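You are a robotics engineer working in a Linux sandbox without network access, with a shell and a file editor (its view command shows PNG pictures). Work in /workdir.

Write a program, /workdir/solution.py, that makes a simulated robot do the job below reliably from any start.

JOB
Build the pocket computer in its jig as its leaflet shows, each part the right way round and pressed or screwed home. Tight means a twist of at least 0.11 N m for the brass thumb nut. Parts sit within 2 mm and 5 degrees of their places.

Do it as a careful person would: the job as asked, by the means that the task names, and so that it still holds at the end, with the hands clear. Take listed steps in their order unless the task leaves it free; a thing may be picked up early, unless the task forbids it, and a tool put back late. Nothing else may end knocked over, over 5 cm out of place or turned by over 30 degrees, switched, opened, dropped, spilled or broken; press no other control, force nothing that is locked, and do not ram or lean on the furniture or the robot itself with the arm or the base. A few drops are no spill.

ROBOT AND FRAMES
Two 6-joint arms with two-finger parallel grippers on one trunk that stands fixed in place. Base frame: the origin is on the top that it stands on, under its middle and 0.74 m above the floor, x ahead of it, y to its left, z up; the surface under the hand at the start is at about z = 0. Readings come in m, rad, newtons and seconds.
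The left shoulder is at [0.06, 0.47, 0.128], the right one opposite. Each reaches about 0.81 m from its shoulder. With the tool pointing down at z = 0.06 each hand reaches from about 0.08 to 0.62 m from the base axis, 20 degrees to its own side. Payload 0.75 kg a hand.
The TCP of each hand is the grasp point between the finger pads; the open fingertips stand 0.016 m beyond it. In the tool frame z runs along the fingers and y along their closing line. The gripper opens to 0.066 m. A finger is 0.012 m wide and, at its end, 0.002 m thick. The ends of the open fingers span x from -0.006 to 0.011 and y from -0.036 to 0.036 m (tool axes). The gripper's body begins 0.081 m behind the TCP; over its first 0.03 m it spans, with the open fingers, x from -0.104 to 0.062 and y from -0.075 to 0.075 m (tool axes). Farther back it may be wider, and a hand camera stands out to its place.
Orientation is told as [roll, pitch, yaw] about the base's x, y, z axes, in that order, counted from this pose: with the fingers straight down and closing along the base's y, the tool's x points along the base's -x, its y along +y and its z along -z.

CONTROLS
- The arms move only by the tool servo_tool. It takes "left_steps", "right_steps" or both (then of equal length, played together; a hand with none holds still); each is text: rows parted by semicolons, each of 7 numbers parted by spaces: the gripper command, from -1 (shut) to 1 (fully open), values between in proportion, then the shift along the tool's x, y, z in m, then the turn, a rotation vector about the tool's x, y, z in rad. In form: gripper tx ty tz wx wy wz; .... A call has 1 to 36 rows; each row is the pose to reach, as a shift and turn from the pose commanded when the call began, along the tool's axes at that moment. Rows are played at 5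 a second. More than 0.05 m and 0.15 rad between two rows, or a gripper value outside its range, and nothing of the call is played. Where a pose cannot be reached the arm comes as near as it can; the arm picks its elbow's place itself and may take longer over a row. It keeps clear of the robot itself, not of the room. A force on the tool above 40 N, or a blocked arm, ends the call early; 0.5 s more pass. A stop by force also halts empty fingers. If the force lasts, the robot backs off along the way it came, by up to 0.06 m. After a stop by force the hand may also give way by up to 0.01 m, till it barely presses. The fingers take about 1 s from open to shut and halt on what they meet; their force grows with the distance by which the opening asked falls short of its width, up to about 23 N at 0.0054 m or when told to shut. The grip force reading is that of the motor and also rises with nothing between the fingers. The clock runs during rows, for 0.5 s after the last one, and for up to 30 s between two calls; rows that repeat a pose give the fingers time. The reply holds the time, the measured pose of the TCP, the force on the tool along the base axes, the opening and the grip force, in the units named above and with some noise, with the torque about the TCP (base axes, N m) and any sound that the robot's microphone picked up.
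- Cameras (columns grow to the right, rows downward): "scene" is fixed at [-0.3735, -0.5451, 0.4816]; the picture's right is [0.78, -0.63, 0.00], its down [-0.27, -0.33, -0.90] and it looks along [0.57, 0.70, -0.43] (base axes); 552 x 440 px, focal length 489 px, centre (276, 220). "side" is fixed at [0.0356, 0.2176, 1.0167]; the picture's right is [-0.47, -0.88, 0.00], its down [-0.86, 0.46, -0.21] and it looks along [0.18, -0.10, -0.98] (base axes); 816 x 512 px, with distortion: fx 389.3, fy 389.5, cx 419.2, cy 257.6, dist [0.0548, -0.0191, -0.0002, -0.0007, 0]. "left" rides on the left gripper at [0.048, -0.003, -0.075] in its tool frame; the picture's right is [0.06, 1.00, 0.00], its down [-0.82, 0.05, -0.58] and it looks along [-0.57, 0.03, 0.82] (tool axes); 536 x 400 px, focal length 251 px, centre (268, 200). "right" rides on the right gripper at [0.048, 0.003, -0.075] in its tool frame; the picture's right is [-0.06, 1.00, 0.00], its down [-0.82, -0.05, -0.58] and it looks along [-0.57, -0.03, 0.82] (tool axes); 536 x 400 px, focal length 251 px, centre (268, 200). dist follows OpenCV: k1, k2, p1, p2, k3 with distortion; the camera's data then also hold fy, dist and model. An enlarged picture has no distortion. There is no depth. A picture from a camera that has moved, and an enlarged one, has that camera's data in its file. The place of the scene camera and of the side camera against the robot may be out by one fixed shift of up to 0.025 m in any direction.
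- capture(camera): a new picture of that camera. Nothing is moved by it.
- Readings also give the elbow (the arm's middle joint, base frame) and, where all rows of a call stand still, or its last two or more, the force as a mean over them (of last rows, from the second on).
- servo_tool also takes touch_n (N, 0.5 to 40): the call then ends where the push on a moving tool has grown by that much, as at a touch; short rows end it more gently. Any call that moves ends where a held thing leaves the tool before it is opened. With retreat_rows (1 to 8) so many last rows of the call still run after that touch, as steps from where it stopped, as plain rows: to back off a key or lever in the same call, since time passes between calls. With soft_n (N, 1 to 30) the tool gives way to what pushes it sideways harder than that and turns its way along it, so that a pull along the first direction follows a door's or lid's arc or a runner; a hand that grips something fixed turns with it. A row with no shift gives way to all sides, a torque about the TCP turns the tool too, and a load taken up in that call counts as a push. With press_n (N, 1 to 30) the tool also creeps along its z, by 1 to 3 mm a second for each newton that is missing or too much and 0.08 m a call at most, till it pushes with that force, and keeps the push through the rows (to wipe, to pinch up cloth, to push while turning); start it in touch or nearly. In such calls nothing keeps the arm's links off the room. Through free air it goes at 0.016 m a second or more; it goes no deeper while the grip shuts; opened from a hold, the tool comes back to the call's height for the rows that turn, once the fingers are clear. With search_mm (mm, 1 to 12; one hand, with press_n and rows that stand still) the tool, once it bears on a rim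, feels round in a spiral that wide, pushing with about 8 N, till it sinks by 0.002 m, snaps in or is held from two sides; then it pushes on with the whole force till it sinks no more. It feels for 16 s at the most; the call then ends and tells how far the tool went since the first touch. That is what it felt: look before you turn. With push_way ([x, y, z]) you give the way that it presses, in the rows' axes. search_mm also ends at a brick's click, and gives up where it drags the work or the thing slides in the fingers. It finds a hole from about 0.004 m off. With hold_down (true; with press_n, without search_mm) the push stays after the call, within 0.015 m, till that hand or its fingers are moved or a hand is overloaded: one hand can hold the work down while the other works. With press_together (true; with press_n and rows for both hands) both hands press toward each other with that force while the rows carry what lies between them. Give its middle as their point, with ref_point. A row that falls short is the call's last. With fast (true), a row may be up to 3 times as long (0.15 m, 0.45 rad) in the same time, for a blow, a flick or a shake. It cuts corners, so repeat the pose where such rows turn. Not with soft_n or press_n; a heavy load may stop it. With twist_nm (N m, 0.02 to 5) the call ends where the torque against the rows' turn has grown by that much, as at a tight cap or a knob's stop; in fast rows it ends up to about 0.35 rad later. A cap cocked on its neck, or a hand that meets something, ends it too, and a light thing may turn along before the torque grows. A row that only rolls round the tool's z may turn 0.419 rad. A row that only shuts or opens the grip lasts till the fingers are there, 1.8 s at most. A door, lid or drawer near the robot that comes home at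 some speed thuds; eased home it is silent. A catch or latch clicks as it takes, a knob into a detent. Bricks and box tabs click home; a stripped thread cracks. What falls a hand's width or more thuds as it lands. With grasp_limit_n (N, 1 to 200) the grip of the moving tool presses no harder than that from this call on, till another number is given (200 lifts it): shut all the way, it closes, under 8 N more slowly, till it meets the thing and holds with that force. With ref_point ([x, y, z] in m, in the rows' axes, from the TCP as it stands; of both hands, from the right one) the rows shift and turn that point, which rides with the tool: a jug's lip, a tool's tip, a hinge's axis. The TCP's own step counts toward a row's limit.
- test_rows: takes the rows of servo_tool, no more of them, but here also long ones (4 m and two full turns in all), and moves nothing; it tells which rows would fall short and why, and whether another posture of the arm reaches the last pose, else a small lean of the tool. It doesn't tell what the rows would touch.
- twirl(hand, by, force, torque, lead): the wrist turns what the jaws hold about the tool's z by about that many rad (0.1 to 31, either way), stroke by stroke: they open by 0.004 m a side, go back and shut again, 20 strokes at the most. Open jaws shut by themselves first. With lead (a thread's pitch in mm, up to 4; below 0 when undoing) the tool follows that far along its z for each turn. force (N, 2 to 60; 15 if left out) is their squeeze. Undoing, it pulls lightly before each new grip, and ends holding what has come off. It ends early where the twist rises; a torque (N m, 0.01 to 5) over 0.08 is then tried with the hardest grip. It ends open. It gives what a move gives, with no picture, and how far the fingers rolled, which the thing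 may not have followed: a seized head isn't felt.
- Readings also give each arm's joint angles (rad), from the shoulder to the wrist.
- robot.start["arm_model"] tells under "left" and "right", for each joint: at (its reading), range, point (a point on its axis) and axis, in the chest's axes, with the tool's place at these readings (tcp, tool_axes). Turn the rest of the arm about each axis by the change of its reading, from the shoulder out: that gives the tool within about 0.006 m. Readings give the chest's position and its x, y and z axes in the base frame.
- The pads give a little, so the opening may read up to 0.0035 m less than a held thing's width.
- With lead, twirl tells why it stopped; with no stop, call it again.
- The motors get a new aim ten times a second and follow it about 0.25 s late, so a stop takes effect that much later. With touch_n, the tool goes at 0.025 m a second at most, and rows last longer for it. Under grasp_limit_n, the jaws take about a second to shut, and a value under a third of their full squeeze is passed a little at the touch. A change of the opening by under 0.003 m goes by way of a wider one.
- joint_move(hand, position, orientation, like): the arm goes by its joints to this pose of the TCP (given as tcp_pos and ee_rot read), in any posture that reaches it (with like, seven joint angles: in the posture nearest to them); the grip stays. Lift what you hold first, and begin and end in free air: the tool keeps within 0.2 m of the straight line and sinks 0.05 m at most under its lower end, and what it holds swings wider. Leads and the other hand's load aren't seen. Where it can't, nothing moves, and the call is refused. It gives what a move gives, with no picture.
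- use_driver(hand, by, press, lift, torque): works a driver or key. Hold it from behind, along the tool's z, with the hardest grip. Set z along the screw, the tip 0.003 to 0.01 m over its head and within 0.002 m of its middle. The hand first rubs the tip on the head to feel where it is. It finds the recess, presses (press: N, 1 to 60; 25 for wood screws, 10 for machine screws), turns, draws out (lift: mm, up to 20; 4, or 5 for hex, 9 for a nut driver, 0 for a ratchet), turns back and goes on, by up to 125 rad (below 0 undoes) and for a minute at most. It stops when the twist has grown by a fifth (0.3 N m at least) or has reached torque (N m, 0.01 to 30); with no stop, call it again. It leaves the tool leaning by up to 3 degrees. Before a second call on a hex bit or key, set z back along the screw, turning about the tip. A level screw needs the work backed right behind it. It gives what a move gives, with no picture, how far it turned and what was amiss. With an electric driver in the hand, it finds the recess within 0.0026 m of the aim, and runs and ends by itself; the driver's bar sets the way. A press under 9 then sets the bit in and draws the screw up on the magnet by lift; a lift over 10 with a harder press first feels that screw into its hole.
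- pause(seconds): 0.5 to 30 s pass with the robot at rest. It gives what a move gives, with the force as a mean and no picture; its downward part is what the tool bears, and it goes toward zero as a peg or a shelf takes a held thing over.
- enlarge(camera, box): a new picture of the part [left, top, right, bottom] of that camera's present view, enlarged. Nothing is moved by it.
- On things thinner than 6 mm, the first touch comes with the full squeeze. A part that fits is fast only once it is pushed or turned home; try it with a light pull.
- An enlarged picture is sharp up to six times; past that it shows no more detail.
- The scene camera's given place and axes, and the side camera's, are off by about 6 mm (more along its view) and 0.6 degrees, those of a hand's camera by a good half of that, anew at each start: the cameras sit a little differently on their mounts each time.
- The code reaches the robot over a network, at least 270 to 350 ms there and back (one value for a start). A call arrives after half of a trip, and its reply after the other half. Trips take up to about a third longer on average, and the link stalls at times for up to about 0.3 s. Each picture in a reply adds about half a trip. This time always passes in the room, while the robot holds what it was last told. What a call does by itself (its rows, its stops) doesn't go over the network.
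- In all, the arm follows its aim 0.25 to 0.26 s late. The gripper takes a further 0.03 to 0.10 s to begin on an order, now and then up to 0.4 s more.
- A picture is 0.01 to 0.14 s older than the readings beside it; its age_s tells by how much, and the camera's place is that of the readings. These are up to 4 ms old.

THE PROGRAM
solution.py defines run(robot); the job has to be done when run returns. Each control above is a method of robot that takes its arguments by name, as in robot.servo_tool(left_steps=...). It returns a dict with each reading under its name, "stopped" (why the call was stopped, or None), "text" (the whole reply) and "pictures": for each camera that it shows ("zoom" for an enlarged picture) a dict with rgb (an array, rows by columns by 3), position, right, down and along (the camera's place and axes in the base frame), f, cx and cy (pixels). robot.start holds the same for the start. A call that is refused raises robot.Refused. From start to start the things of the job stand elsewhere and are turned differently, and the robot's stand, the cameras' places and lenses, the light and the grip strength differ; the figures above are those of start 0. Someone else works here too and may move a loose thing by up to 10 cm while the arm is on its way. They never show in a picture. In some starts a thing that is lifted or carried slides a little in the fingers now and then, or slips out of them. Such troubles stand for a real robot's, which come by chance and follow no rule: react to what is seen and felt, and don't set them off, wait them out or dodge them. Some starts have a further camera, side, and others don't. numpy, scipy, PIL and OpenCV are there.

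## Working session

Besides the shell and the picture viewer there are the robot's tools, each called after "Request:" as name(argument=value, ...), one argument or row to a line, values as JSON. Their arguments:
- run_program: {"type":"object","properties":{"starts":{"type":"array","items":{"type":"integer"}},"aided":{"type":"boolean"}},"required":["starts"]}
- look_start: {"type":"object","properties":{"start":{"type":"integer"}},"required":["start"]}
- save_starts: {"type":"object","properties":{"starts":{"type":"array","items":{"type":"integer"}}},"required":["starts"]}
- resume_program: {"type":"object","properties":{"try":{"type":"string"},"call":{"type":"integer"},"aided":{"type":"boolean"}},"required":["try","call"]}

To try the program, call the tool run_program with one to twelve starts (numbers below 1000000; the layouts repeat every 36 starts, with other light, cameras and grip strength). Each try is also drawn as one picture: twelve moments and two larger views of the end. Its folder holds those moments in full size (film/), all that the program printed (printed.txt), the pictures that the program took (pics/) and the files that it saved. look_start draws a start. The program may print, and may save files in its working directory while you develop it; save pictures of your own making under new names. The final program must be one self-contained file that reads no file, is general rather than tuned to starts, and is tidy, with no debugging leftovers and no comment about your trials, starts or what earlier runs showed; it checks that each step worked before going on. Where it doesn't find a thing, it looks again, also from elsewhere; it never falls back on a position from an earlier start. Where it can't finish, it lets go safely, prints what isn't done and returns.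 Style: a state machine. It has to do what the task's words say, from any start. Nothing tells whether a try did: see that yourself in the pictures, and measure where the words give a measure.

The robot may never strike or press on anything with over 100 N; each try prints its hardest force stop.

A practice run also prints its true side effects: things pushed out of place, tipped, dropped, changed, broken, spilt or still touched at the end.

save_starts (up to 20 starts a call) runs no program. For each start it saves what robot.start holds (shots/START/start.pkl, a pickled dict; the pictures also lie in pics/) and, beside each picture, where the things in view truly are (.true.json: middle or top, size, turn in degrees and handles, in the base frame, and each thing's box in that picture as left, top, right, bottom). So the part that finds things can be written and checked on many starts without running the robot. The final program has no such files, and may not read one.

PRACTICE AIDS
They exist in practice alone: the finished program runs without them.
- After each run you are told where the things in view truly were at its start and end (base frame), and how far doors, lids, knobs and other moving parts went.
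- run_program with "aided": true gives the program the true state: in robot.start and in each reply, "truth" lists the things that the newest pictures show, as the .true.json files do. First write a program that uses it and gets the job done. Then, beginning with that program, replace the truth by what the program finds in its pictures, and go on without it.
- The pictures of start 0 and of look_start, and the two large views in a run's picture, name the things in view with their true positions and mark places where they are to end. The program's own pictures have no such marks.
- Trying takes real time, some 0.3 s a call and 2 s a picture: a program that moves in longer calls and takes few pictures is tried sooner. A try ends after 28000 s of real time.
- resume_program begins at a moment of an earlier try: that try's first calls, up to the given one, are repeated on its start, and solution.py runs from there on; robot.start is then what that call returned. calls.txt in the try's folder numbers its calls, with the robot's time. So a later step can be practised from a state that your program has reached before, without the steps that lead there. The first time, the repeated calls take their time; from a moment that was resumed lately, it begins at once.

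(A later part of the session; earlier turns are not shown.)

```bash
cd /workdir/dev; cat arm.py finder.py
```

```text
from models import *
from vision import *

def note(*words): pass  # dev

# ---------------------------------------------------------------------------- arms

JOINTS = [0, 1, 3, 4, 5, 6]
OPEN = 0.066
FINGERTIP = np.array([3.7, 0.0, 16.0]) * MM
STIFFNESS = np.array([43, 265, 227, 10, 37, 10.4])      # of the joints, in N m per rad


class Setback(Exception):
    """A step did not go as planned."""


class Blocked(Setback):
    """An arm could not get where it was sent."""


def nearest_rotation(matrix):
    left, _, right = np.linalg.svd(matrix)
    return left @ right


def camera_pose(picture):
    return pose(nearest_rotation(np.c_[picture["right"], picture["down"], picture["along"]]), picture["position"])


def reported_pose(reply, hand):
    rotation = Rotation.from_euler("xyz", reply[hand + "_ee_rot"]).as_matrix()
    return pose(rotation @ TOOL_DOWN, reply[hand + "_tcp_pos"])


class Chain:
    """The kinematics of one arm, as its motors tell them."""

    def __init__(self, model, chest):
        self.rest, self.limits = np.array(model["at"])[JOINTS], np.array(model["range"])[JOINTS]
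        self.points = np.array(model["point"])[JOINTS] + chest
        self.axes = np.array(model["axis"])[JOINTS]
        self.axes /= norm(self.axes, axis=1, keepdims=True)
        self.tool = pose(nearest_rotation(np.transpose(model["tool_axes"])), np.array(model["tcp"]) + chest)

    def forward(self, angles):
        """The tool's pose, and a point and the axis of each joint."""
        rotation, shift, points, axes = np.eye(3), np.zeros(3), [], []
        for point, axis, change in zip(self.points, self.axes, angles - self.rest):
            points.append(rotation @ point + shift)
            axes.append(rotation @ axis)
            rotation = rotation @ turn(axis * change)
            shift = points[-1] - rotation @ point
        return pose(rotation, shift) @ self.tool, np.array(points), np.array(axes)

    def solve(self, target, seed=None):
        """The joint angles for a pose, with the elbow up; None if it is out of reach."""
        if seed is None:
            wrist = apply(target @ inv(self.tool), self.points[4]) - self.points[0]
            wrist_at_rest = self.points[4] - self.points[0]
            swing = wrap(math.atan2(wrist[1], wrist[0]) - math.atan2(wrist_at_rest[1], wrist_at_rest[0]))
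            roll = wrap(yaw_of(target) - yaw_of(self.tool) - swing)
            seed = self.rest + np.r_[swing * np.sign(self.axes[0, 2]), 0, 0, 0, 0, roll * np.sign(self.axes[5, 2])]
        angles = np.array(seed, float)
        for _ in range(20):
            tool, points, axes = self.forward(angles)
            miss = np.r_[target[:3, 3] - tool[:3, 3], turn_vector(target[:3, :3] @ tool[:3, :3].T)]
            if abs(miss).max() < 1e-6:
                return np.r_[angles[:5], wrap(angles[5])]
            jacobian = np.c_[np.cross(axes, tool[:3, 3] - points), axes].T
            change = np.linalg.solve(jacobian.T @ jacobian + 1e-7 * np.eye(6), jacobian.T @ miss)
            angles += change * min(1.0, 0.5 / abs(change).max())
        return None


class Arm:
    """One arm with its camera. Poses are true ones in the base frame; postures are joint readings."""

    def __init__(self, robot, hand):
        self.robot, self.hand, self.side = robot, hand, 1 if hand == "left" else -1
        start = robot.start
        self.chain = Chain(start["arm_model"][hand], np.round(start["chest position"], 3))
        self.given_mount = inv(reported_pose(start, hand)) @ camera_pose(start["pictures"][hand])
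        self.errors = np.zeros(15)      # of the joints' zeros (6), the camera's mount (6) and the arm's foot (3)
        self.slack = np.array([[0, 0, 0, 0, 0, 0], [3.5, 11.5, 9, 2.5, 2, 5]]).T * 1e-3     # bias and friction
        self.slack_covariance = np.array([np.diag([0.3 * band, 0.2 * band]) ** 2 for band in self.slack[:, 1]])
        self.grip, self.command = 1.0, None
        self.clicked, self.catches = False, 0       # whether a catch was heard to shut; how many more shut than opened
        self.clockwise = np.sign(self.chain.axes[5] @ self.chain.tool[:3, 2])
        self.read(start)

    # -- where things are

    def tool(self, posture=None):
        posture = self.posture if posture is None else posture
        return pose(None, self.errors[12:]) @ self.chain.forward(posture + self.errors[:6])[0]

    def tip(self):
        return apply(self.tool(), FINGERTIP)

    def mount(self):
        return step_pose(self.errors[6:12]) @ self.given_mount

    def solve(self, target):
        """The posture that puts the tool at a pose; None if there is no comfortable one."""
        posture = self.reach(target)
        if posture is None:
            return None
        low = np.maximum(self.chain.limits[:, 0] + 0.06, (-np.inf, -np.inf, 0.55, -1.2, 0.3, -np.inf))
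        high = np.minimum(self.chain.limits[:, 1] - 0.06, (np.inf, np.inf, np.inf, 1.2, np.inf, np.inf))
        return posture if (posture > low).all() and (posture < high).all() else None

    def reach(self, target):
        """The posture that puts the tool at a pose, comfortable or not; None if there is none."""
        angles = self.chain.solve(pose(None, -self.errors[12:]) @ target)
        return None if angles is None else angles - self.errors[:6]

    def read(self, reply):
        self.reply = reply  # dev
        self.listen(reply)
        self.opening, self.twist = reply[self.hand + "_grip_width"], reply[self.hand + "_moment"][2]
        self.locate(reported_pose(reply, self.hand), np.array(reply[self.hand + "_joint angles"])[JOINTS])

    def listen(self, reply):
        sounds = str(reply.get("heard"))
        self.clicked |= "snap" in sounds
        self.catches += sounds.count("snap") - sounds.count("pop")
        note("HEARD", sounds) if "heard" in reply else None  # dev

    def locate(self, reported, near):
        posture = self.chain.solve(reported, near)
        self.posture = near if posture is None else posture

    def look(self):
        reply = self.robot.capture(camera=self.hand)
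        self.listen(reply)
        picture = reply["pictures"][self.hand]
        self.locate(camera_pose(picture) @ inv(self.given_mount), self.posture)
        view = View(picture, table_colour(picture["rgb"]))
        view.posture, view.place = self.posture, self.tool() @ self.mount()
        view.fingers = (finger_shape(self.opening), inv(self.mount()))
        return view

    # -- moving

    def bias(self, posture):
        """What the command must be ahead of the posture for the joints to rest there."""
        _, points, axes = self.chain.forward(posture)
        elbow, wrist = (points[[2, 4]] - points[1]) @ np.cross(axes[1], UP)
        return self.slack[:, 0] - np.array([0, 0.030 * (wrist + elbow), 0.032 * (wrist - elbow), 0, 0, 0])

    def order(self, control, **arguments):
        """Calls one of the robot's controls, which must run to its end."""
        try:
            reply = control(**arguments)
        except self.robot.Refused as refusal:
            self.command = None
            raise Blocked(f"a move of the {self.hand} arm was refused: {refusal}") from refusal
        self.read(reply)
        if reply["stopped"] or "out of reach" in reply["text"]:
            self.command = None
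            reason = reply["stopped"] or f"the {self.hand} arm fell short of a pose"
            raise (Setback if "left the tool" in reason else Blocked)(reason)

    def commanded(self):
        """The pose that the arm is told to hold; where that is unknown, it is given a new one in free air."""
        if self.command is None:
            if self.tip()[2] < 0.1:
                with contextlib.suppress(Blocked):
                    self.send([np.r_[UP @ self.tool()[:3, :3] * height, 0, 0, 0] for height in (0.008, 0.016, 0.016)])
            target = self.chain.forward(self.posture + self.bias(self.posture))[0]
            self.order(self.robot.joint_move, hand=self.hand, position=target[:3, 3].tolist(),
                       orientation=Rotation.from_matrix(target[:3, :3] @ TOOL_DOWN).as_euler("xyz").tolist(),
                       like=np.insert(self.posture, 2, 0).tolist())
            self.command = target
        return self.command

    def send(self, steps, **options):
        """Plays rows that are given from the present command on."""
        rows = ";".join(" ".join(f"{value:.6f}" for value in (self.grip, *step)) for step in steps)
        self.order(self.robot.servo_tool, **{self.hand + "_steps": rows}, **options)
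        if self.command is not None:
            self.command = self.command @ step_pose(steps[-1])

    def play(self, commands):
        """Plays commands that are given as joint angles, with rows in between where they lie far apart."""
        poses = [self.commanded()]
        for command in commands:
            way = pose_step(inv(poses[-1]) @ self.chain.forward(command)[0])
            count = 1 + int(max(norm(way[:3]) / 0.048, norm(way[3:]) / 0.145))
            poses += [poses[-1] @ step_pose(way * (k + 1) / count) for k in range(count)]
        for first in range(1, len(poses), 36):
            back = inv(self.command)
            self.send([pose_step(back @ each) for each in poses[first:first + 36]])

    def ask_opening(self, width):
        self.grip = float(np.clip(2 * width / OPEN - 1, -1, 1))

    def set_opening(self, width, **options):
        self.ask_opening(width)
        self.send(np.zeros((2, 6)), **options)

    def squeeze(self, force):
        self.set_opening(0, grasp_limit_n=force)

    def glide(self, waypoints, pace=1.0):
        """Moves through postures, leading each joint by its friction, and leaves the joints free of strain."""
        self.commanded()
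        corners = [self.posture] + list(waypoints)
        path = np.vstack([np.linspace(a, b, 8, endpoint=False) for a, b in zip(corners, corners[1:])] + corners[-1:])
        tools = [self.chain.forward(posture)[0] for posture in path]
        steps = np.array([pose_step(inv(a) @ b) for a, b in zip(tools, tools[1:])])
        effort = np.r_[0, np.cumsum(np.maximum(norm(steps[:, :3], axis=1) / 0.04, norm(steps[:, 3:], axis=1) / 0.13))]
        speeds = [1.0]
        while sum(speeds) * pace < effort[-1]:
            count = len(speeds) + 1
            speeds = [min(1.0, 0.4 * (k + 1), 0.2 * 2.0 ** min(count - 1 - k, 3)) for k in range(count)]
        marks = np.r_[0, np.cumsum(speeds)] / sum(speeds) * effort[-1]
        postures = np.array([np.interp(marks, effort, column) for column in path.T]).T
        commands, lean = [], np.zeros(6)
        for before, posture in zip(postures, postures[1:]):
            lean = np.where(abs(posture - before) > 1e-5, np.sign(posture - before), lean)
            commands.append(posture + self.bias(posture) + lean * self.slack[:, 1])
        self.play(commands + [commands[-1]] * 2 + [postures[-1] + self.bias(postures[-1])])
        self.learn(postures[-1] - self.posture, lean, abs(postures[-1] - postures[0]))

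    def push(self, posture, force):
        """Bears down with a force from a posture. Where the work gives way, the shoulder alone follows it."""
        tool, points, axes = self.chain.forward(posture + self.errors[:6])
        torque = -force * np.cross(axes, apply(tool, FINGERTIP) - points)[:, 2]
        lean = np.sign(posture - self.posture) * (abs(posture - self.posture) > 1e-3)
        lean[1] = np.sign(force)
        self.play([posture + self.bias(posture) + lean * self.slack[:, 1] + torque / STIFFNESS] * 3)

    def relax(self):
        self.push(self.posture, 0)

    def roll(self, angle, step=0.35, **options):
        """Turns the wrist alone, to an angle that counts clockwise from the middle of its range."""
        change = angle - self.clockwise * self.chain.solve(self.commanded(), self.posture)[5]
        count = 1 + int(abs(change) / step)
        self.send([(0, 0, 0, 0, 0, change * min(row / count, 1)) for row in range(1, count + 3)], **options)

    def learn(self, shortfall, lean, travel):
        """Updates each moved joint's bias and friction from how far it fell short."""
        for joint in np.flatnonzero(lean):
            covariance, band = self.slack_covariance[joint], self.slack[joint, 1]
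            covariance += np.diag([(0.04 + min(travel[joint], 0.25)) * band, 0.02 * band]) ** 2
            effect = np.array([1.0, lean[joint]])
            noise = (2.5e-3 + min(0.02 * travel[joint], 3e-3)) ** 2
            gain = covariance @ effect / (effect @ covariance @ effect + noise)
            self.slack[joint] += gain * np.clip(shortfall[joint], -0.01, 0.01)
            self.slack[joint, 1] = max(self.slack[joint, 1], 1e-3)
            covariance -= np.outer(gain, effect @ covariance)

    def trim(self, target, tilt=0.6 * DEG):
        """A posture that brings the fingertips to a pose, sparing waist and elbow if a slight tilt will do."""
        tool, points, axes = self.chain.forward(self.posture + self.errors[:6])
        tip = apply(tool, FINGERTIP)
        miss = np.r_[apply(target, FINGERTIP) - tip - self.errors[12:], turn_vector(target[:3, :3] @ tool[:3, :3].T)]
        jacobian = np.c_[np.cross(axes, tip - points), axes].T
        weight = np.array([1, 1, 1, 0.01, 0.01, 0.05])
        for free in ([1, 3, 4, 5], [0, 1, 3, 4, 5], [1, 2, 3, 4, 5], [0, 1, 2, 3, 4, 5]):
            change = np.zeros(6)
            change[free] = np.linalg.lstsq(jacobian[:, free] * weight[:, None], miss * weight, rcond=None)[0]
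            if norm((miss - jacobian @ change)[3:5]) < tilt:
                break
        return self.posture + change * (abs(change) * norm(jacobian[:3], axis=0) + 0.06 * abs(change) > 0.08 * MM)
from arm import *

# ---------------------------------------------------------------------------- finding things


def shades(rgb):
    """Logarithmic brightness and two measures of hue."""
    opponent = rgb @ OPPONENT.T
    return np.concatenate([np.log(opponent[..., :1] + 20), opponent[..., 1:] / (opponent[..., :1] + 25)], -1)


def resemblance(shade, material, shadow=0.15):
    """How much shades look like a material that may lie in a shadow of some depth, from 0 to 1."""
    expected = shades(np.array(COLOURS[material], np.float32))
    saturation = norm(expected[1:])
    along = expected[1:] / saturation if saturation > 0.01 else np.array([1, 0], np.float32)
    brighter, hue = shade[..., 0] - expected[0], shade[..., 1:] - 0.8 * expected[1:]
    brighter = brighter - np.clip(brighter, -shadow, 0)
    distance = ((brighter / 0.3) ** 2 + (hue @ along / (0.06 + 0.2 * saturation)) ** 2
                + (hue @ (along[::-1] * (1, -1)) / (0.07 + 0.12 * saturation)) ** 2)
    return (1 / (1 + (distance / 4) ** 3)).astype(np.float32)


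class Pattern:
    """A shape as seen from above, for finding it in a picture that is mapped onto the bench."""

    def __init__(self, shape, period):
        self.radius = norm(shape.corners[:, :2], axis=1).max()
        self.cell = np.clip(self.radius / 14, 1.3 * MM, 3 * MM)
        self.half = int((self.radius + 0.012) / self.cell) + 1
        axis = np.arange(-self.half, self.half + 1) * self.cell
        x, y = np.meshgrid(axis, axis)
        depth, _, solid, _ = cast([(shape, pose(np.diag([1.0, -1, -1]), (0, 0, 5)))],
                                  np.c_[x.ravel() / 5, -y.ravel() / 5, np.ones(x.size)])
        self.height = np.median(5 - depth[solid >= 0])
        material = np.array([s.material for s in shape.solids] + ["table"])[solid].reshape(x.shape)
        gap = cv2.distanceTransform((material == "table").astype(np.uint8), cv2.DIST_L2, 3) * self.cell
        masks = {name: material == name for name in set(material.ravel()) - {"table"}}
        self.materials = sorted(masks, key=lambda name: -masks[name].sum())[:3]
        shares = np.array([masks[name].sum() for name in self.materials]) ** 0.5
        layers = [masks[name] / masks[name].sum() * 0.65 * share / shares.sum()
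                  for name, share in zip(self.materials, shares)]
        rim = (gap > 0.002 + 0.15 * self.height) & (gap < 0.008 + 0.3 * self.height)
        self.materials.append("table")
        self.layers = np.dstack(layers + [0.35 * rim / rim.sum()]).astype(np.float32)
        count = max(1, int(period * self.radius / (2.5 * self.cell)))
        self.yaws = np.arange(count) * period / count

    def matches(self, view, hidden, low, high, count, level=0.0):
        """The best poses between two corners, at a level above the bench."""
        x, y = np.meshgrid(*[np.arange(a - self.half * self.cell, b + self.half * self.cell, self.cell)
                             for a, b in zip(low, high)])
        pixels = view.project(apply(inv(view.place), np.dstack([x, y, np.full_like(x, level + self.height)])))
        seen = view.shows(pixels, 0) & (sample(hidden, pixels / 4)[..., 0] < 0.5)
        if seen.sum() < 50:
            return []
        left, top, width, height = cv2.boundingRect(seen.astype(np.uint8))
        crop = np.s_[max(top - self.half, 0):top + height + self.half, max(left - self.half, 0):left + width + self.half]
        x, y, pixels, seen = x[crop], y[crop], pixels[crop], seen[crop]
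        if min(x.shape) <= 2 * self.half:
            return []
        shade = shades(sample(view.rgb, pixels))
        maps = np.dstack([np.where(seen, resemblance(shade, name), np.float32(0.35)) for name in self.materials])
        scores = np.array([cv2.matchTemplate(maps, cv2.warpAffine(
            self.layers, cv2.getRotationMatrix2D((self.half, self.half), -yaw / DEG, 1), self.layers.shape[:2]),
            cv2.TM_CCORR) for yaw in self.yaws])
        best, found = scores.max(0), []
        while len(found) < count and best.max() > 0.5:
            row, column = np.unravel_index(best.argmax(), best.shape)
            middle = row + self.half, column + self.half
            yaw = self.yaws[scores[:, row, column].argmax()]
            found.append((best.max(), flat_pose(x[middle], y[middle], level, yaw)))
            cv2.circle(best, (int(column), int(row)), int(0.7 * self.radius / self.cell), 0, -1)
        return found


def hidden_pixels(view, bodies):
    """Where bodies cover the picture, at a quarter of its size."""
    columns, rows = np.meshgrid(*[np.arange(0, size, 4) for size in view.size])
    covered = cast(bodies, view.rays(np.c_[columns.ravel(), rows.ravel()]))[1] >= 0
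    return covered.reshape(rows.shape).astype(np.float32)


def likeness(view, shape, place, others):
    """How well the picture has the shape's colours, and what share of the shape is in sight."""
    outline = view.project(apply(place, shape.corners))
    low, high = np.maximum(outline.min(0), -view.size), np.minimum(outline.max(0), 2 * view.size)
    step = max(math.sqrt(max(np.prod(high - low), 1) / 4000), 0.7)
    pixels = np.dstack(np.meshgrid(*[np.arange(a, b, step) for a, b in zip(low, high)])).reshape(-1, 2)
    depth, _, solid, _ = cast([(shape, place)], view.rays(pixels))
    shown = np.flatnonzero((solid >= 0) & view.shows(pixels, 0))
    shown = shown[cast(others, view.rays(pixels[shown]))[0] > depth[shown]]
    if len(shown) < 10:
        return 0.0, 0.0
    shade = shades(sample(view.rgb, pixels[shown]))
    material = np.array([s.material for s in shape.solids])[solid[shown]]
    names, counts = np.unique(material, return_counts=True)
    shadow = np.interp(place[2, 3], (0.12, 0.22), (0.8, 0.15))       # the hand's own
    means = [resemblance(shade[material == name], name, shadow).mean() + 0.1 for name in names]
    weights = counts ** 0.5 * np.minimum(counts * step ** 2 / 60, 1)
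    return math.exp(np.average(np.log(means), weights=weights)) - 0.1, len(shown) / (solid >= 0).sum()


def facing(view, shape, place, others):
    """From 1 where a shape's orange or red mark shows on the expected side, to -1 where it shows on the other."""
    marks = [solid for solid in shape.solids if solid.material in ("orange", "red")]
    if not marks:
        return 1.0
    middle = np.r_[marks[0].corners.mean(0)[:2], marks[0].corners[:, 2].max()]
    patch = middle + np.array([(x, y, 0) for x in range(-3, 4) for y in range(-3, 4)]) * MM
    votes = []
    for side in (1, -1):
        points = apply(place, patch * (side, side, 1))
        pixels = view.project(points)
        if view.shows(pixels).all() and (cast(others, view.rays(pixels))[0] > points[:, 2]).all():
            rgb = sample(view.rgb, pixels)
            redness = np.percentile((rgb[:, 0] - rgb[:, 2]) / (rgb.mean(1) + 25), 85)
            votes.append(side * np.clip((redness - 0.42) / 0.12, -1, 1))
    return np.mean(votes) if votes else 0.0
```

```bash
cd /workdir/dev; cat bench.py parts.py
```

```text
from finder import *

# ---------------------------------------------------------------------------- the bench

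HAND_SPHERES = np.array([(0, y, -88, 30) for y in (-55, -27, 0, 27, 55)] + [
    (48, 0, -82, 18), (-80, 0, -108, 32), (-45, 0, -112, 26), (0, 0, -135, 35), (0, 0, -185, 40)]) * MM
FINGER_SPHERES = np.array([(2, 18, -48, 26), (3, 9, -14, 15), (4, 3, 9, 7)]) * MM
GUARD_SPHERES = np.array([(0, -41, -41, 144), (0, 41, -41, 144), (-66, 0, -98, 131), (-7, 0, -150, 196)]) * MM
MAST = [((0, 0, 0), (0, 0, 0.02), 0.044), ((0, 0, 0.02), (0, 0, 0.07), 0.034), ((0, 0, 0.08), (-0.17, 0, 0.55), 0.021)]
NEIGHBOURS = np.array([[(437, 95, 0), (600, 215, 42)], [(437, 160, 0), (600, 215, 78)], [(490, 235, 0), (900, 430, 270)],
                       [(-900, 55, 0), (-530, 300, 270)]]) * MM      # boxes round the bench's other gear, from the jig
SIGHT_LINE = np.array([-0.24, 0.0, 0.97])       # in the tool's frame: the camera's clear view past the fingers
ARM_ERRORS = np.r_[np.array([1.8, 0.5, 0.5, 3.5, 2.5, 2.0]) * DEG, [4 * MM] * 3, [0.3 * DEG] * 3, [2 * MM] * 3]


def upright(x, y, z, yaw=0.0):
    """The tool's pose with the fingers straight down."""
    return flat_pose(x, y, z, yaw) @ pose(TOOL_DOWN)


def raised(place, height):
    return pose(None, UP * height) @ place


def camera_doubt(place, shift_mm, turn_deg):
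    """Covariance of a thing's pose in a camera's frame that comes from not knowing the camera's pose."""
    carry = adjoint(inv(place))
    return carry @ spread(shift_mm, turn_deg) @ carry.T


def segment_distance(points, start, end):
    start, way = np.array(start), np.subtract(end, start)
    return norm(points - start - np.clip((points - start) @ way / (way @ way), 0, 1)[:, None] * way, axis=1)


class Thing:
    """Something on the bench; `period` is the turn after which it looks the same."""

    def __init__(self, name, shape, period=2 * math.pi):
        self.name, self.shape, self.period = name, shape, period
        self.pattern = Pattern(shape, period)
        self.place = None


class Bench:
    """What is known of the workplace, and safe motion and seeing within it."""

    def __init__(self, robot):
        self.arms = [Arm(robot, "left"), Arm(robot, "right")]
        self.jig = Thing("jig", Shape(jig_shape().solids + shell_shape().solids))
        self.leaflet = Thing("leaflet", leaflet_shape())
        self.sightings, self.finger_fits = [], []

    # -- moving safely

    def clearance(self, arm, posture, opening=OPEN, load=None, floor=-1.0):
        """How far a hand and the points that it carries are from anything tall and from the robot's own guard."""
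        tool, joints, _ = arm.chain.forward(posture + arm.errors[:6])
        fingers = FINGER_SPHERES + (0, opening / 2, 0, 0)
        spheres = np.vstack([HAND_SPHERES, fingers, fingers * (1, -1, 1, 1)])
        if load is not None:
            spheres = np.vstack([spheres, np.c_[load, np.zeros(len(load))]])
        centres, foot = apply(tool, spheres[:, :3]), joints[1] * (1, 1, 0)
        rods = MAST + [(foot, joints[1], 0.07), (joints[1], joints[2], 0.03)]
        gaps = [segment_distance(centres, start, end) - radius for start, end, radius in rods]
        gaps += [np.maximum(norm(centres[:, :2] - foot[:2], axis=1) - 0.105, centres[:, 2] - 0.03), centres[:, 2] - floor]
        guard = norm(apply(tool, GUARD_SPHERES[:, :3]) - foot - 0.034 * UP, axis=1) - GUARD_SPHERES[:, 3]
        if self.jig.place is not None:
            points = apply(inv(self.jig.place), centres)
            gaps += [norm(points - np.clip(points, low, high), axis=1) for low, high in NEIGHBOURS]
        if self.leaflet.place is None:
            gaps.append(np.maximum((0.44 - centres[:, 0]) * 0.866 + centres[:, 2] * 0.5, centres[:, 2] - 0.27))
        else:
            x, y, z = apply(inv(self.leaflet.place), centres).T
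            gaps.append(norm(np.maximum([z * 0.5 - y * 0.866, abs(x) - 0.21, z - 0.265, y - 0.2], 0), axis=0))
        return min((np.min(gaps, 0) - spheres[:, 3]).min(), guard.min())

    def route(self, arm, goal, load=None):
        """Postures that lead to a goal over the parts and clear of the mast and the leaflet."""
        start = arm.posture
        height = max(arm.tool()[2, 3], arm.tool(goal)[2, 3], 0.12)
        hub = arm.solve(upright(0.25, 0.22 * arm.side, min(height, 0.24)))
        routes = [[goal], [np.r_[start[:5], goal[5]], goal], [np.r_[goal[:5], start[5]], goal],
                  [np.r_[hub[:5], (start[5] + goal[5]) / 2], goal],
                  [np.r_[hub[:5], start[5]], np.r_[hub[:5], goal[5]], goal]]

        def room(postures):
            return min(self.clearance(arm, posture, arm.opening, load, 0.035) for posture in postures)

        enough = min(0.02, room([start, goal]) - 0.002)
        return max(routes, key=lambda way: min(enough, room(np.vstack(
            [np.linspace(a, b, 14) for a, b in zip([start] + way, way)]))))

    def travel(self, arm, goal, load=None):
        """Takes a hand to a posture, after moving the other one out of its way."""
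        if goal is None:
            raise Blocked(f"a place is out of the {arm.hand} arm's reach")
        other = self.arms[arm is self.arms[0]]
        if other.tool()[1, 3] * other.side < 0.34 and not self.parking(arm, goal):
            self.park(other)
        arm.glide(self.route(arm, goal, load))

    def parking(self, arm, goal):
        return arm.tool(goal)[1, 3] * arm.side > 0.34 and arm.tool(goal)[2, 3] > 0.19

    def park(self, arm):
        goal = arm.solve(upright(0.26, 0.38 * arm.side, 0.2))
        self.travel(arm, goal)

    def viewpoint(self, arm, point, distance, yaw=0.0):
        """A posture from which the camera has a clear view of a point, as nearly from above as it can."""
        outward = point[:2] - arm.chain.points[0, :2]
        axis = np.r_[outward[1], -outward[0], 0] / norm(outward)
        for lean in (0, 12, 24, 36, 48):
            for swing in (0, 30, -30, 60, -60, 90, -90, 135, -135, 180):
                rotation = turn(axis * lean * DEG) @ upright(0, 0, 0, yaw + swing * DEG)[:3, :3]
                posture = arm.solve(pose(rotation, point - rotation @ (arm.mount()[:3, 3] + SIGHT_LINE * distance)))
                if posture is not None and self.clearance(arm, posture, floor=0.035) > 0.02:
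                    return posture
        return None

    def look_at(self, arm, point, distance, yaw=0.0):
        """A picture of a point; None if the arm cannot get a view of it."""
        try:
            self.travel(arm, self.viewpoint(arm, np.array(point, float), distance, yaw))
        except Setback:
            return None
        return arm.look()

    # -- calibration

    def sight_jig(self, arm, view):
        """Fits the jig in a picture and improves the arm's calibration with it. False if it is not there."""
        shape = self.jig.shape
        if any(sighting[0] is arm for sighting in self.sightings):
            guesses = [self.jig.place]
        else:
            matches = self.jig.pattern.matches(view, hidden_pixels(view, [view.fingers]), (0.1, -0.25), (0.4, 0.25), 3)
            guesses = [place @ flat_pose(0, 0, 0, yaw) for _, place in matches for yaw in (0, math.pi)]
        priors = [inv(view.place) @ guess for guess in guesses]
        fits = [fit([view], shape, prior, camera_doubt(prior, 3, 1) + spread((5, 5, 12), 3), [view.fingers])
                for prior in priors]
        best = max(fits, key=lambda found: found.support, default=None)
        if best is None or best.support < 0.72 or best.count < 120:
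            return False
        if self.jig.place is None:
            seen = view.place @ best.place
            self.jig.place = flat_pose(*seen[:2, 3], 0, yaw_of(seen))
        self.sightings.append((arm, view.posture, best))
        self.calibrate()
        return True

    def sight_fingers(self, arm, view):
        """Fits the fingertips in a picture, which tells where the camera sits on the hand."""
        shape, place = view.fingers
        found = fit([view], shape, place, spread(3.5, 0.15))
        if found.support > 0.6:
            self.finger_fits.append((arm, found))

    def calibrate(self):
        """Solves for the errors of both arms and the jig's place from all sightings."""
        prior = np.r_[ARM_ERRORS, ARM_ERRORS, 1, 1, 1] ** -2.0
        for _ in range(4):
            normal = np.diag(prior)
            pull = -prior * np.r_[self.arms[0].errors, self.arms[1].errors, 0, 0, 0]
            terms = []
            for arm, posture, found in self.sightings:
                _, points, axes = arm.chain.forward(posture + arm.errors[:6])
                tool, to_jig = arm.tool(posture), adjoint(inv(self.jig.place))
                twists = np.c_[np.cross(points + arm.errors[12:], axes), axes].T
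                effect = -to_jig @ np.c_[twists, adjoint(tool), np.eye(6, 3)]
                terms.append((arm, effect, np.eye(6)[:, [0, 1, 5]],
                              pose_step(inv(self.jig.place) @ tool @ arm.mount() @ found.place),
                              4 * found.covariance + camera_doubt(found.place, 0.3, 0.08)))
            for arm, found in self.finger_fits:
                terms.append((arm, -np.eye(6, 15, 6), np.zeros((6, 3)), pose_step(arm.mount() @ found.place),
                              4 * found.covariance + spread(0.1, (1, 1, 0.1))))
            for arm, effect, jig_effect, miss, covariance in terms:
                jacobian = np.c_[effect * (arm is self.arms[0]), effect * (arm is self.arms[1]), jig_effect]
                normal += jacobian.T @ inv(covariance) @ jacobian
                pull += jacobian.T @ inv(covariance) @ miss
            change = np.linalg.solve(normal, pull)
            for arm, part in zip(self.arms, (change[:15], change[15:30])):
                arm.errors += part
            self.jig.place = self.jig.place @ flat_pose(change[30], change[31], 0, change[32])

    def learn_arm(self, arm):
        """Calibrates an arm by looking at the jig from several sides."""
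        first = (0.24, 0.04, 0) if self.jig.place is None else self.jig.place[:3, 3]
        for point in (first, (0.2, 0.12, 0), (0.2, -0.12, 0), (0.3, 0.0, 0)):
            view = self.look_at(arm, point, 0.33)
            if view is not None:
                self.sight_fingers(arm, view)
                view.fingers = (view.fingers[0], inv(arm.mount()))
                if self.sight_jig(arm, view):
                    break
        else:
            raise Setback("the jig was not found")
        seen = 0
        for shift, distance, yaw in ((0.12, 0.3, 0), (0.0, 0.21, 80), (0.09, 0.22, 10), (-0.03, 0.2, -80), (0, 0.2, 0)):
            view = self.look_at(arm, self.jig.place[:3, 3] + (0, shift * arm.side, 0), distance, yaw * DEG)
            if view is not None:
                self.sight_fingers(arm, view)
                seen += self.sight_jig(arm, view)
        if seen < 3:
            raise Setback(f"the {arm.hand} camera could not make out the jig")

    def survey(self, arm, attempt=0):
        """Pictures of an arm's half of the bench, from other places at each attempt."""
        lanes, distance, yaw = (((0.22,), 0.34, 0), ((0.1, 0.32), 0.27, 30), ((0.14, 0.36), 0.3, -60))[attempt % 3]
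        points = [(x, lane * arm.side, 0) for way, lane in zip((1, -1), lanes) for x in np.linspace(0, 0.55, 6)[::way]]
        return [view for view in (self.look_at(arm, point, distance, yaw * DEG) for point in points) if view is not None]
from bench import *

# ---------------------------------------------------------------------------- the parts and their seats

LOOSE, SNAP, THREAD = "loose", "snap", "thread"
ANY_WAY = 15 * DEG
TILTS = (0, 10, -10, 20, -20, 30, -30)


class Hold:
    """A way to hold a part: the tool's pose in the part's frame, and the width between the fingers."""

    def __init__(self, height, yaw, width, tilt, tip, shift=0):
        rotation = turn((0, tilt * DEG, 0)) @ TOOL_DOWN
        self.tool = (flat_pose(shift * MM, 0, (height + 5 * math.sin(abs(tilt) * DEG)) * MM, yaw * DEG)
                     @ pose(rotation, -rotation @ tip))
        self.width, self.tilt, self.cost = width * MM, tilt, (tilt / 12) ** 2
        self.opening = min(self.width + 0.010, OPEN)
        self.grounded = height == 0


class Part(Thing):
    """A part of the computer. Lengths are in mm.

    It rests on `base`, at the place `seat` in the jig. It is still free at the height `rim` above its seat, has
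    found its way in below the height `entry`, and comes down `aside` to pass what stands next to the seat.
    Each grip, and the place to press on it, is the height of the fingertips, the yaw of the tool and the width
    between the fingers. Spare grips, which have a shift along the part as well, only serve to move it on the
    bench. A catch takes less than `force`. A landmark helps to place other parts once it is in."""

    def __init__(self, name, shape, base, seat, fastening=LOOSE, rim=0.0, entry=0.0, aside=0.0, grips=(), spares=(),
                 press=None, force=0, period=2 * math.pi, repeat=0.0, landmark=True):
        super().__init__(name, shape, period)
        self.base, self.seat, self.fastening = base, flat_pose(*np.array(seat) * MM), fastening
        self.rim, self.entry, self.aside, self.repeat = rim * MM, entry * MM, aside * MM, repeat * MM
        self.force, self.landmark = force, landmark
        tip = FINGERTIP * (fastening != THREAD, 1, 1)
        self.holds = [Hold(height, yaw + flip, width, tilt, tip) for height, yaw, width in grips
                      for flip in (0, 180) for tilt in TILTS]
        self.spares = [Hold(height, yaw + flip, width, tilt, tip, side * shift) for height, yaw, width, shift in spares
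                       for side in (SIDES if shift else (0,)) for flip in (0, 180) for tilt in TILTS]
        self.presses = [Hold(press[0], press[1] + flip, press[2], 0, tip) for flip in (0, 180) if press]
        self.spin = 5 if period == ANY_WAY else None        # the turn that cannot be seen, as an index into a step
        self.play = spread((5, 5, 3), (0.7, 0.7, 4))        # how far it may be from where it was seen from afar
        self.built_in, self.doubt, self.not_at = None, None, []

    def narrowed(self, doubt):
        """A covariance without the turn that cannot be seen on a round part."""
        doubt = doubt.copy()
        if self.spin is not None:
            doubt[self.spin], doubt[:, self.spin], doubt[self.spin, self.spin] = 0, 0, 1e-10
        return doubt

    def turns(self):
        """The turns that leave the part as it is."""
        return [flat_pose(0, 0, 0, yaw) for yaw in np.arange(0, 6.28, self.period)]

    def home(self):
        """Its seat in the jig, as its base really lies."""
        return self.base.built_in @ inv(self.base.seat) @ self.seat

    def covers(self, other):
        """Whether this part, in its seat, hides all of another one."""
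        corners = apply(inv(self.seat) @ other.seat, other.shape.corners)
        return (other.seat[2, 3] < self.seat[2, 3] and (corners[:, :2] > self.shape.low[:2]).all()
                and (corners[:, :2] < self.shape.high[:2]).all())

    def rests_on(self, other):
        return self is other or (self.base is not None and self.base.rests_on(other))


def kit():
    """The back shell, and after it the parts in the leaflet's order."""
    shell = Part("back shell", shell_shape(), None, (0, 0, 0))
    shell.built_in = shell.seat
    board = Part("main board", board_shape(), shell, (0, 30, 12.9), LOOSE, 7.5, 2,
                 grips=[(0, 0, 50)], spares=[(0, 0, 50, 28)])
    processor = Part("processor module", processor_shape(), board, (-28, 27, 14.9), SNAP, 3, 5,
                     grips=[(1.5, 90, 44)], spares=[(1.5, 0, 30, 0), (1.5, 0, 30, 12)], press=(4.8, 90, 35), force=10)
    sink = Part("copper heat sink", sink_shape(), board, (-28, 27, 21), SNAP, 3.5, 5,
                grips=[(1.5, 0, 28), (1.5, 90, 28)], press=(10, 0, 11), force=10, period=90 * DEG, landmark=False)
    speaker = Part("round speaker", speaker_shape(), board, (30, 27, 14.9), LOOSE, 4, 1.8,
                   grips=[(6, 90, 28)], period=ANY_WAY, landmark=False)
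    cells = [Part("lithium cell", cell_shape(), shell, (x, -33, 11.4), SNAP, 15, 10.5,
                  grips=[(3.5, 0, 18)], spares=[(3.5, 90, 49.5, 0), (3.5, 0, 18, 14)], press=(18, 90, 24), force=18,
                  landmark=False) for x in (-28, 28)]
    for cell in cells:
        cell.spin, cell.play = 3, spread((5, 5, 4), (0, 8, 5))
    frame = Part("middle frame", frame_shape(), shell, (0, 0, 8.9), LOOSE, 15, 1.8,
                 grips=[(17, 0, 16)], spares=[(17, 0, 16, 25)])
    nuts = [Part("brass thumb nut", nut_shape(), shell, (x, 0, 31.9), THREAD, 9.5, 6.8,
                 grips=[(0, 0, 15)], period=ANY_WAY, landmark=False) for x in STUDS]
    screen = Part("screen unit", screen_shape(), frame, (0, 36, 27.9), SNAP, 4.5, 6, 3,
                  grips=[(7, 0, 56)], spares=[(4, 0, 56, 25)], press=(11, 0, 50), force=28)
    keyboard = Part("keyboard unit", keyboard_shape(), frame, (0, -36, 27.9), SNAP, 4.5, 6, -3,
                    grips=[(7.3, 0, 56)], spares=[(4, 0, 56, 25)], press=(11, 0, 50), force=28, repeat=11)
    return [shell, board, processor, sink, speaker, *cells, frame, *nuts, screen, keyboard]
```

```bash
cd /workdir/dev; cat seeing.py planner.py
```

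```text
from parts import *

# ---------------------------------------------------------------------------- keeping track of the parts

WORK_AREA = np.array([(-0.12, -0.52), (0.64, 0.52)])
LEAFLET_SLOPE = np.array([0, 0.5, 0.866])


def ruling(views, places):
    """How clearly the leaflet's thin lines and the dark pictures between them show, for each of its possible places."""
    rows = [(x, 0, 0) + LEAFLET_SLOPE * h for h in (6, 93, 180, 267) for x in np.linspace(-190, 190, 20)]
    columns = [(x, 0, 0) + LEAFLET_SLOPE * h for x in np.linspace(-201, 201, 5) for h in np.linspace(15, 260, 16)]
    lines = np.array(rows + columns) * MM
    across = np.array([LEAFLET_SLOPE] * len(rows) + [(1, 0, 0)] * len(columns)) * 4 * MM
    pictures = np.array([(x + dx, 0, 0) + LEAFLET_SLOPE * (h + dh) for x in (-151, -50, 50, 151) for h in (42, 129, 216)
                         for dx in (-15, 0, 15) for dh in (-8, 8)]) * MM
    total = np.zeros(len(places))
    for view in views:
        grey = np.log(cv2.GaussianBlur(view.image[..., 0], (0, 0), 0.7).clip(1) + 10)
        grey[cv2.resize(hidden_pixels(view, [view.fingers]), view.size) > 0] = 0
        grey[[0, -1]], grey[:, [0, -1]] = 0, 0
        seen = inv(view.place) @ places
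        rotations, shifts = seen[:, :3, :3].transpose(0, 2, 1), seen[:, None, :3, 3]
        left, line, right, picture = (sample(grey, view.project(points @ rotations + shifts))[..., 0]
                                      for points in (lines - across, lines, lines + across, pictures))
        darker, lighter = np.minimum(left, right), np.maximum(left, right)
        total += ((np.clip(darker - line, 0, 0.04) - np.clip(line - lighter, 0, 0.04)) * (darker > 4.9)).sum(1) / 0.04
        total += (np.clip((5.0 - picture) / 0.15, -1, 1) * (picture > 2.5)).sum(1)
    return total


def merged(parts, frame=np.eye(4)):
    """The solids of built-in parts, in a frame that is given in the jig's."""
    return [solid.moved(inv(frame) @ part.built_in, not part.landmark) for part in parts for solid in part.shape.solids]


class Lookout(Bench):
    """Finds the parts and follows them from picture to picture."""

    def __init__(self, robot):
        super().__init__(robot)
        self.shell, *self.parts = kit()
        self.plate, self.rack = jig_shape(), rack_shape()
        self.rebuild()

    def built(self):
        return [part for part in [self.shell] + self.parts if part.built_in is not None]

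    def rebuild(self):
        self.assembly = Shape(self.plate.solids + merged(self.built()))

    def bodies(self, without=None):
        """The shapes and places of all that is known to lie on the bench."""
        bodies = [(self.assembly, self.jig.place), (self.rack, self.jig.place)]
        bodies += [(part.shape, part.place) for part in self.parts if part.place is not None and part is not without]
        return bodies + [(self.leaflet.shape, self.leaflet.place)] * (self.leaflet.place is not None)

    def scenery(self, view, without=None):
        return [(shape, inv(view.place) @ place) for shape, place in self.bodies(without)] + [view.fingers]

    def find_leaflet(self, views):
        """Searches the space behind the jig for the leaflet, ever closer round the best places so far."""
        random = np.random.default_rng(0)
        trials = random.uniform((-0.2, 0.16, -12 * DEG), (0.2, 0.3, 12 * DEG), (8000, 3))
        for width in (1.0, 0.7, 0.4, 0.2, 0.1):
            places = np.array([self.jig.place @ flat_pose(x, y, 0, yaw) for x, y, yaw in trials])
            scores = ruling(views, places)
            best = trials[np.argsort(-scores)[:int(60 * width)]]
            trials = random.choice(best, 1500) + random.normal(size=(1500, 3)) * (8 * MM, 6 * MM, 2 * DEG) * width
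        self.leaflet.score = scores.max()  # dev
        if scores.max() > 100:
            self.leaflet.place = places[scores.argmax()]

    # -- loose parts

    def rate(self, view, part, found, others):
        """Gives a fit its score for the part being there, from 0 to 1."""
        like, shown = likeness(view, part.shape, found.place, others)
        found.facing = facing(view, part.shape, found.place, others)
        found.like, found.shown = like, shown  # dev
        found.score = (math.sqrt(found.support * like) * min(1.0, shown / 0.25, found.count / 10)
                       * np.interp(found.facing, (-1, 0, 1), (0.6, 0.9, 1)))
        return found

    def examine(self, view, part, place, doubt):
        """Fits a part near a place. Rows of like features are also tried one feature further on."""
        others, doubt = self.scenery(view, part), part.narrowed(doubt)
        fits = [fit([view], part.shape, inv(view.place) @ place, doubt, others)]
        if part.repeat and doubt[0, 0] > (0.2 * part.repeat) ** 2:
            starts = [fits[0].place @ flat_pose(side * part.repeat, 0) for side in SIDES]
            fits += [refine([view], part.shape, start, start, doubt, others) for start in starts]
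        return max((self.rate(view, part, found, others) for found in fits), key=lambda found: found.score)

    def resting_level(self, part):
        """The height of the flat surface on which a loose part lies; None if it lies across things."""
        from_above = inv(upright(*part.place[:2, 3], 5))
        points = apply(from_above @ part.place, 0.6 * part.shape.corners)
        depth = cast([(shape, from_above @ place) for shape, place in self.bodies(part)], points / points[:, 2:])[0]
        levels = 5 - np.minimum(depth, 5)
        flat = np.ptp(levels) < 0.5 * MM and abs(levels[0] - part.place[2, 3]) < 0.006
        return levels[0] if flat else None

    def adopt(self, view, part, found):
        part.place, part.doubt = view.place @ found.place, 4 * found.covariance + spread(0.05, 0.01)

    def adopt_best(self, part, guesses, doubt):
        """Tries guesses [(view, place)] both ways round. False if the part is at none of them."""
        results = [(self.examine(view, part, place @ flat_pose(0, 0, 0, flip), doubt), view)
                   for view, place in guesses for flip in ((0, math.pi) if part.period > math.pi else (0,))]
        found, view = max(results, key=lambda result: result[0].score, default=(None, None))
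        if found is None:
            return False
        note("discover", part.name, found, (view.place @ found.place)[:3, 3] / MM, view, part)
        if found.score > 0.6:
            self.adopt(view, part, found)
        return found.score > 0.6

    def discover(self, part, views):
        """Searches pictures for a part that lies on the bench."""
        candidates = []
        for view in views:
            hidden = hidden_pixels(view, [body for body in self.scenery(view, part) if body[0] is not self.rack])
            middle = view.place[:2, 3] + 0.12 * view.place[:2, 2]
            low, high = np.maximum(middle - 0.3, WORK_AREA[0]), np.minimum(middle + 0.3, WORK_AREA[1])
            if (low < high).all():
                candidates += [(score, view, place) for score, place in part.pattern.matches(view, hidden, low, high, 2)]
        taken = [other.place[:2, 3] for other in self.parts if other is not part and other.place is not None]
        candidates = [c for c in candidates if all(norm(c[2][:2, 3] - spot) > 0.014 for spot in taken + part.not_at[-1:])]
        return self.adopt_best(part, [c[1:] for c in sorted(candidates, key=lambda c: -c[0])[:5]], part.play)

    def discover_fallen(self, part, view, last):
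        """Searches a picture for a part that may lie askew on other things, near the pose where it was lost."""
        hidden, (x, y, z) = hidden_pixels(view, [view.fingers]), last[:3, 3]
        levels = np.arange(0.002, min(z + 0.008, 0.05), 0.008)
        matches = [match for level in levels
                   for match in part.pattern.matches(view, hidden, last[:2, 3] - 0.08, last[:2, 3] + 0.08, 2, level)]
        places = [flat_pose(x, y, level, yaw_of(last)) for level in levels]
        places += [place for _, place in sorted(matches, key=lambda match: -match[0])[:8]]
        twins = [self.jig.place @ other.built_in for other in self.built() if other.name == part.name]
        twins += [other.place for other in self.parts if other.name == part.name and other.place is not None]
        places = [place for place in places if all(norm(place[:2, 3] - twin[:2, 3]) > 0.014 for twin in twins)]
        return self.adopt_best(part, [(view, place) for place in places], spread(4, (9, 9, 6)))

    # -- the assembly

    def sight_assembly(self, view, expected, shift_mm, turn_deg, load=()):
        """Where a picture shows the jig with all that is built in; None if it does not."""
        prior = inv(view.place) @ expected
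        others = [view.fingers] + [(shape, inv(view.place) @ place) for shape, place in load]
        found = fit([view], self.assembly, prior, camera_doubt(prior, shift_mm, turn_deg), others)
        note("jig", found, offset(expected, view.place @ found.place), view, (self.assembly, found.place, others))
        return view.place @ found.place if found.support > 0.55 else None

    def sight_base(self, view, jig, base):
        """Follows the little that a built-in part, with all that rests on it, has shifted in the jig."""
        riders = [part for part in self.built() if part.rests_on(base)]
        rest = Shape(self.plate.solids + merged([part for part in self.built() if part not in riders]))
        shape, seen = Shape(merged(riders, base.built_in)), inv(view.place) @ jig
        prior = seen @ base.built_in
        found = fit([view], shape, prior, spread((0.6, 0.6, 0.01), (0.01, 0.01, 0.4)), [view.fingers, (rest, seen)])
        note("base", base.name, found, offset(prior, found.place), view, (shape, found.place, [view.fingers, (rest, seen)]))
        if found.support > 0.6:
            change = inv(seen) @ found.place @ inv(base.built_in)
            for part in riders:
                part.built_in = change @ part.built_in
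            self.rebuild()
from seeing import *

# ---------------------------------------------------------------------------- choosing hand and hold

CARRY_HEIGHT = 0.06
RELAY_COST = 2.5


class Move:
    """One hand's way of taking a part to its seat or, as a relay, to a spot on the bench."""

    def __init__(self, arm, hold, source, target, cost, relay=False):
        self.arm, self.hold, self.source, self.target, self.cost, self.relay = arm, hold, source, target, cost, relay


def affordable(options):
    """The options whose first item, the cost, is finite; the cheapest first."""
    return sorted((option for option in options if option[0] < math.inf), key=lambda option: option[0])


def finger_points(opening):
    """Points on the outside of both fingers, in the tool's frame."""
    return np.array([(x, side * (opening / MM / 2 + y), 16 - h) for side in SIDES for h in (0, 4, 8, 14, 20, 28, 40)
                     for x in (-1.3 - 0.35 * h, 3.7, 8.7 + 0.19 * h) for y in (0, 1.7 + 0.465 * h)]) * MM


class Planner(Lookout):

    def reach_cost(self, arm, hold, place):
        """How awkward it is for an arm to hold a part at a place and to lift it from there."""
        tool = place @ hold.tool
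        posture = arm.solve(tool)
        above = None if posture is None else arm.solve(raised(tool, CARRY_HEIGHT + 0.015 - place[2, 3]))
        if above is None or max(abs(posture[5]), abs(above[5])) > 2.9:
            return math.inf
        room = min(self.clearance(arm, each, hold.opening) for each in (posture, above))
        if room < -0.004:
            return math.inf
        return (max(0.02 - room, 0) / 0.008) ** 2 + (max(0.8 - above[2], 0) / 0.25) ** 2

    def crowd_cost(self, part, hold, place):
        """How near the open fingers come to the part's neighbours."""
        points = apply(place @ hold.tool, finger_points(hold.opening))
        gap = min(shape.distance(apply(inv(at), points), 0.005) for shape, at in self.bodies(part))
        return ((0.005 - gap) / 0.002) ** 2

    def take_cost(self, arm, part, hold, place):
        cost = self.reach_cost(arm, hold, place)
        return cost + self.crowd_cost(part, hold, place) if cost < math.inf else cost

    def seat_of(self, part):
        return self.jig.place @ part.home()

    def takes(self, part, arm, hold, place):
        """The cheapest way of taking a part that lies at a place with a hold: its cost and the part's pose."""
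        return min(((self.take_cost(arm, part, hold, place @ twist), place @ twist) for twist in part.turns()),
                   key=lambda option: option[0])

    def on_stud(self, part):
        misfit = inv(self.seat_of(part)) @ part.place
        return part.fastening == THREAD and norm(misfit[:2, 3]) < 0.007 and misfit[2, 3] > -0.01

    def plan(self, part, views):
        """The next move of a part: to its seat, or else to a free spot from which it can go there."""
        seat = self.seat_of(part)
        endings = affordable((hold.cost + self.reach_cost(arm, hold, seat), arm, hold)
                             for arm in self.arms for hold in part.holds if part.fastening != THREAD or not hold.tilt)
        if not endings:
            raise Setback(f"no hand can reach the seat of the {part.name}")
        if self.on_stud(part):
            return Move(*endings[0][1:], seat, seat, 0.0)
        best = Move(None, None, None, None, math.inf)
        for cost, arm, hold in endings:
            if cost < best.cost:
                take, source = self.takes(part, arm, hold, part.place)
                if cost + take < best.cost:
                    best = Move(arm, hold, source, seat, cost + take)
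        if best.cost > RELAY_COST + endings[0][0]:
            best = self.plan_relay(part, endings, views, best)
        if best.arm is None:
            raise Setback(f"no hand can take the {part.name}")
        return best

    def plan_relay(self, part, endings, views, best):
        options = ((self.takes(part, arm, hold, part.place), arm, hold)
                   for arm in self.arms for hold in part.holds + part.spares)
        starts = affordable((cost + 0.3 * hold.cost + (hold in part.spares), arm, hold, source)
                            for (cost, source), arm, hold in options)[:6]
        if not starts:
            return best
        floor = RELAY_COST + starts[0][0] + endings[0][0]
        for spot_cost, spot in self.free_spots(part, views, starts[0][1], endings[0][1]):
            if floor + spot_cost > best.cost - 0.2:
                break
            first = min(((cost + self.take_cost(arm, part, hold, spot), arm, hold, source)
                         for cost, arm, hold, source in starts), key=lambda option: option[0])
            if first[0] < math.inf:
                second = min(cost + self.take_cost(arm, part, hold, spot) for cost, arm, hold in endings[:6])
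                total = RELAY_COST + spot_cost + first[0] + second
                if total < best.cost:
                    best = Move(*first[1:], spot, total, relay=True)
        return best

    def free_spots(self, part, views, giver, taker, count=150):
        """Poses on the bench where a part would lie clear of everything, those in easy reach first."""
        cell = 0.004
        x, y = np.meshgrid(*[np.arange(low, high, cell) for low, high in WORK_AREA.T])
        floor = np.dstack([x, y, np.zeros_like(x)])
        bare = np.zeros(x.shape, bool)
        for view in views:
            seen = apply(inv(view.place), floor)
            pixels = view.project(seen)
            shade = shades(sample(view.rgb, pixels))
            bare |= (view.shows(pixels) & (norm(seen, axis=2) < 1.35 * view.place[2, 3]) & (shade[..., 0] > 4.95)
                     & (norm(shade[..., 1:], axis=2) < 0.08))
        bare = bare.astype(np.uint8)
        for shape, place in self.bodies(part):
            outline = cv2.convexHull(np.rint((apply(place, shape.corners)[:, :2] - WORK_AREA[0]) / cell).astype(np.int32))
            cv2.fillConvexPoly(bare, outline, 0)
        bare[(x < 0.06) & (abs(y) < 0.15)] = 0
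        room = cv2.distanceTransform(bare, cv2.DIST_L2, 5) * cell
        footprint = np.array([(a, b, 0) for a in np.linspace(part.shape.low[0], part.shape.high[0], 9)
                              for b in np.linspace(part.shape.low[1], part.shape.high[1], 7)])
        centres = floor[::3, ::3][room[::3, ::3] > 0.015]
        stretch = np.max([norm(centres[:, :2] - arm.chain.points[0, :2], axis=1) for arm in (giver, taker)], 0)
        awkward = ((np.maximum(stretch - 0.52, 0) / 0.06) ** 2 + (np.maximum(0.15 - norm(centres, axis=1), 0) / 0.04) ** 2
                   + norm(centres - self.jig.place[:3, 3], axis=1))
        spots = []
        for yaw in np.arange(12) * 30 * DEG:
            points = centres[:, None] + apply(flat_pose(0, 0, 0, yaw), footprint)
            gap = sample(room, (points[..., :2] - WORK_AREA[0]) / cell)[..., 0].min(1)
            cost = (np.maximum(0.025 - gap, 0) / 0.012) ** 2 + awkward
            spots += [(c, flat_pose(*centre, yaw)) for c, centre in zip(cost[gap > 0.007], centres[gap > 0.007])]
        spots = affordable(spots)
        return [spots[rank] for rank in np.arange(count) ** 2 // 20 + np.arange(count) if rank < len(spots)]
```

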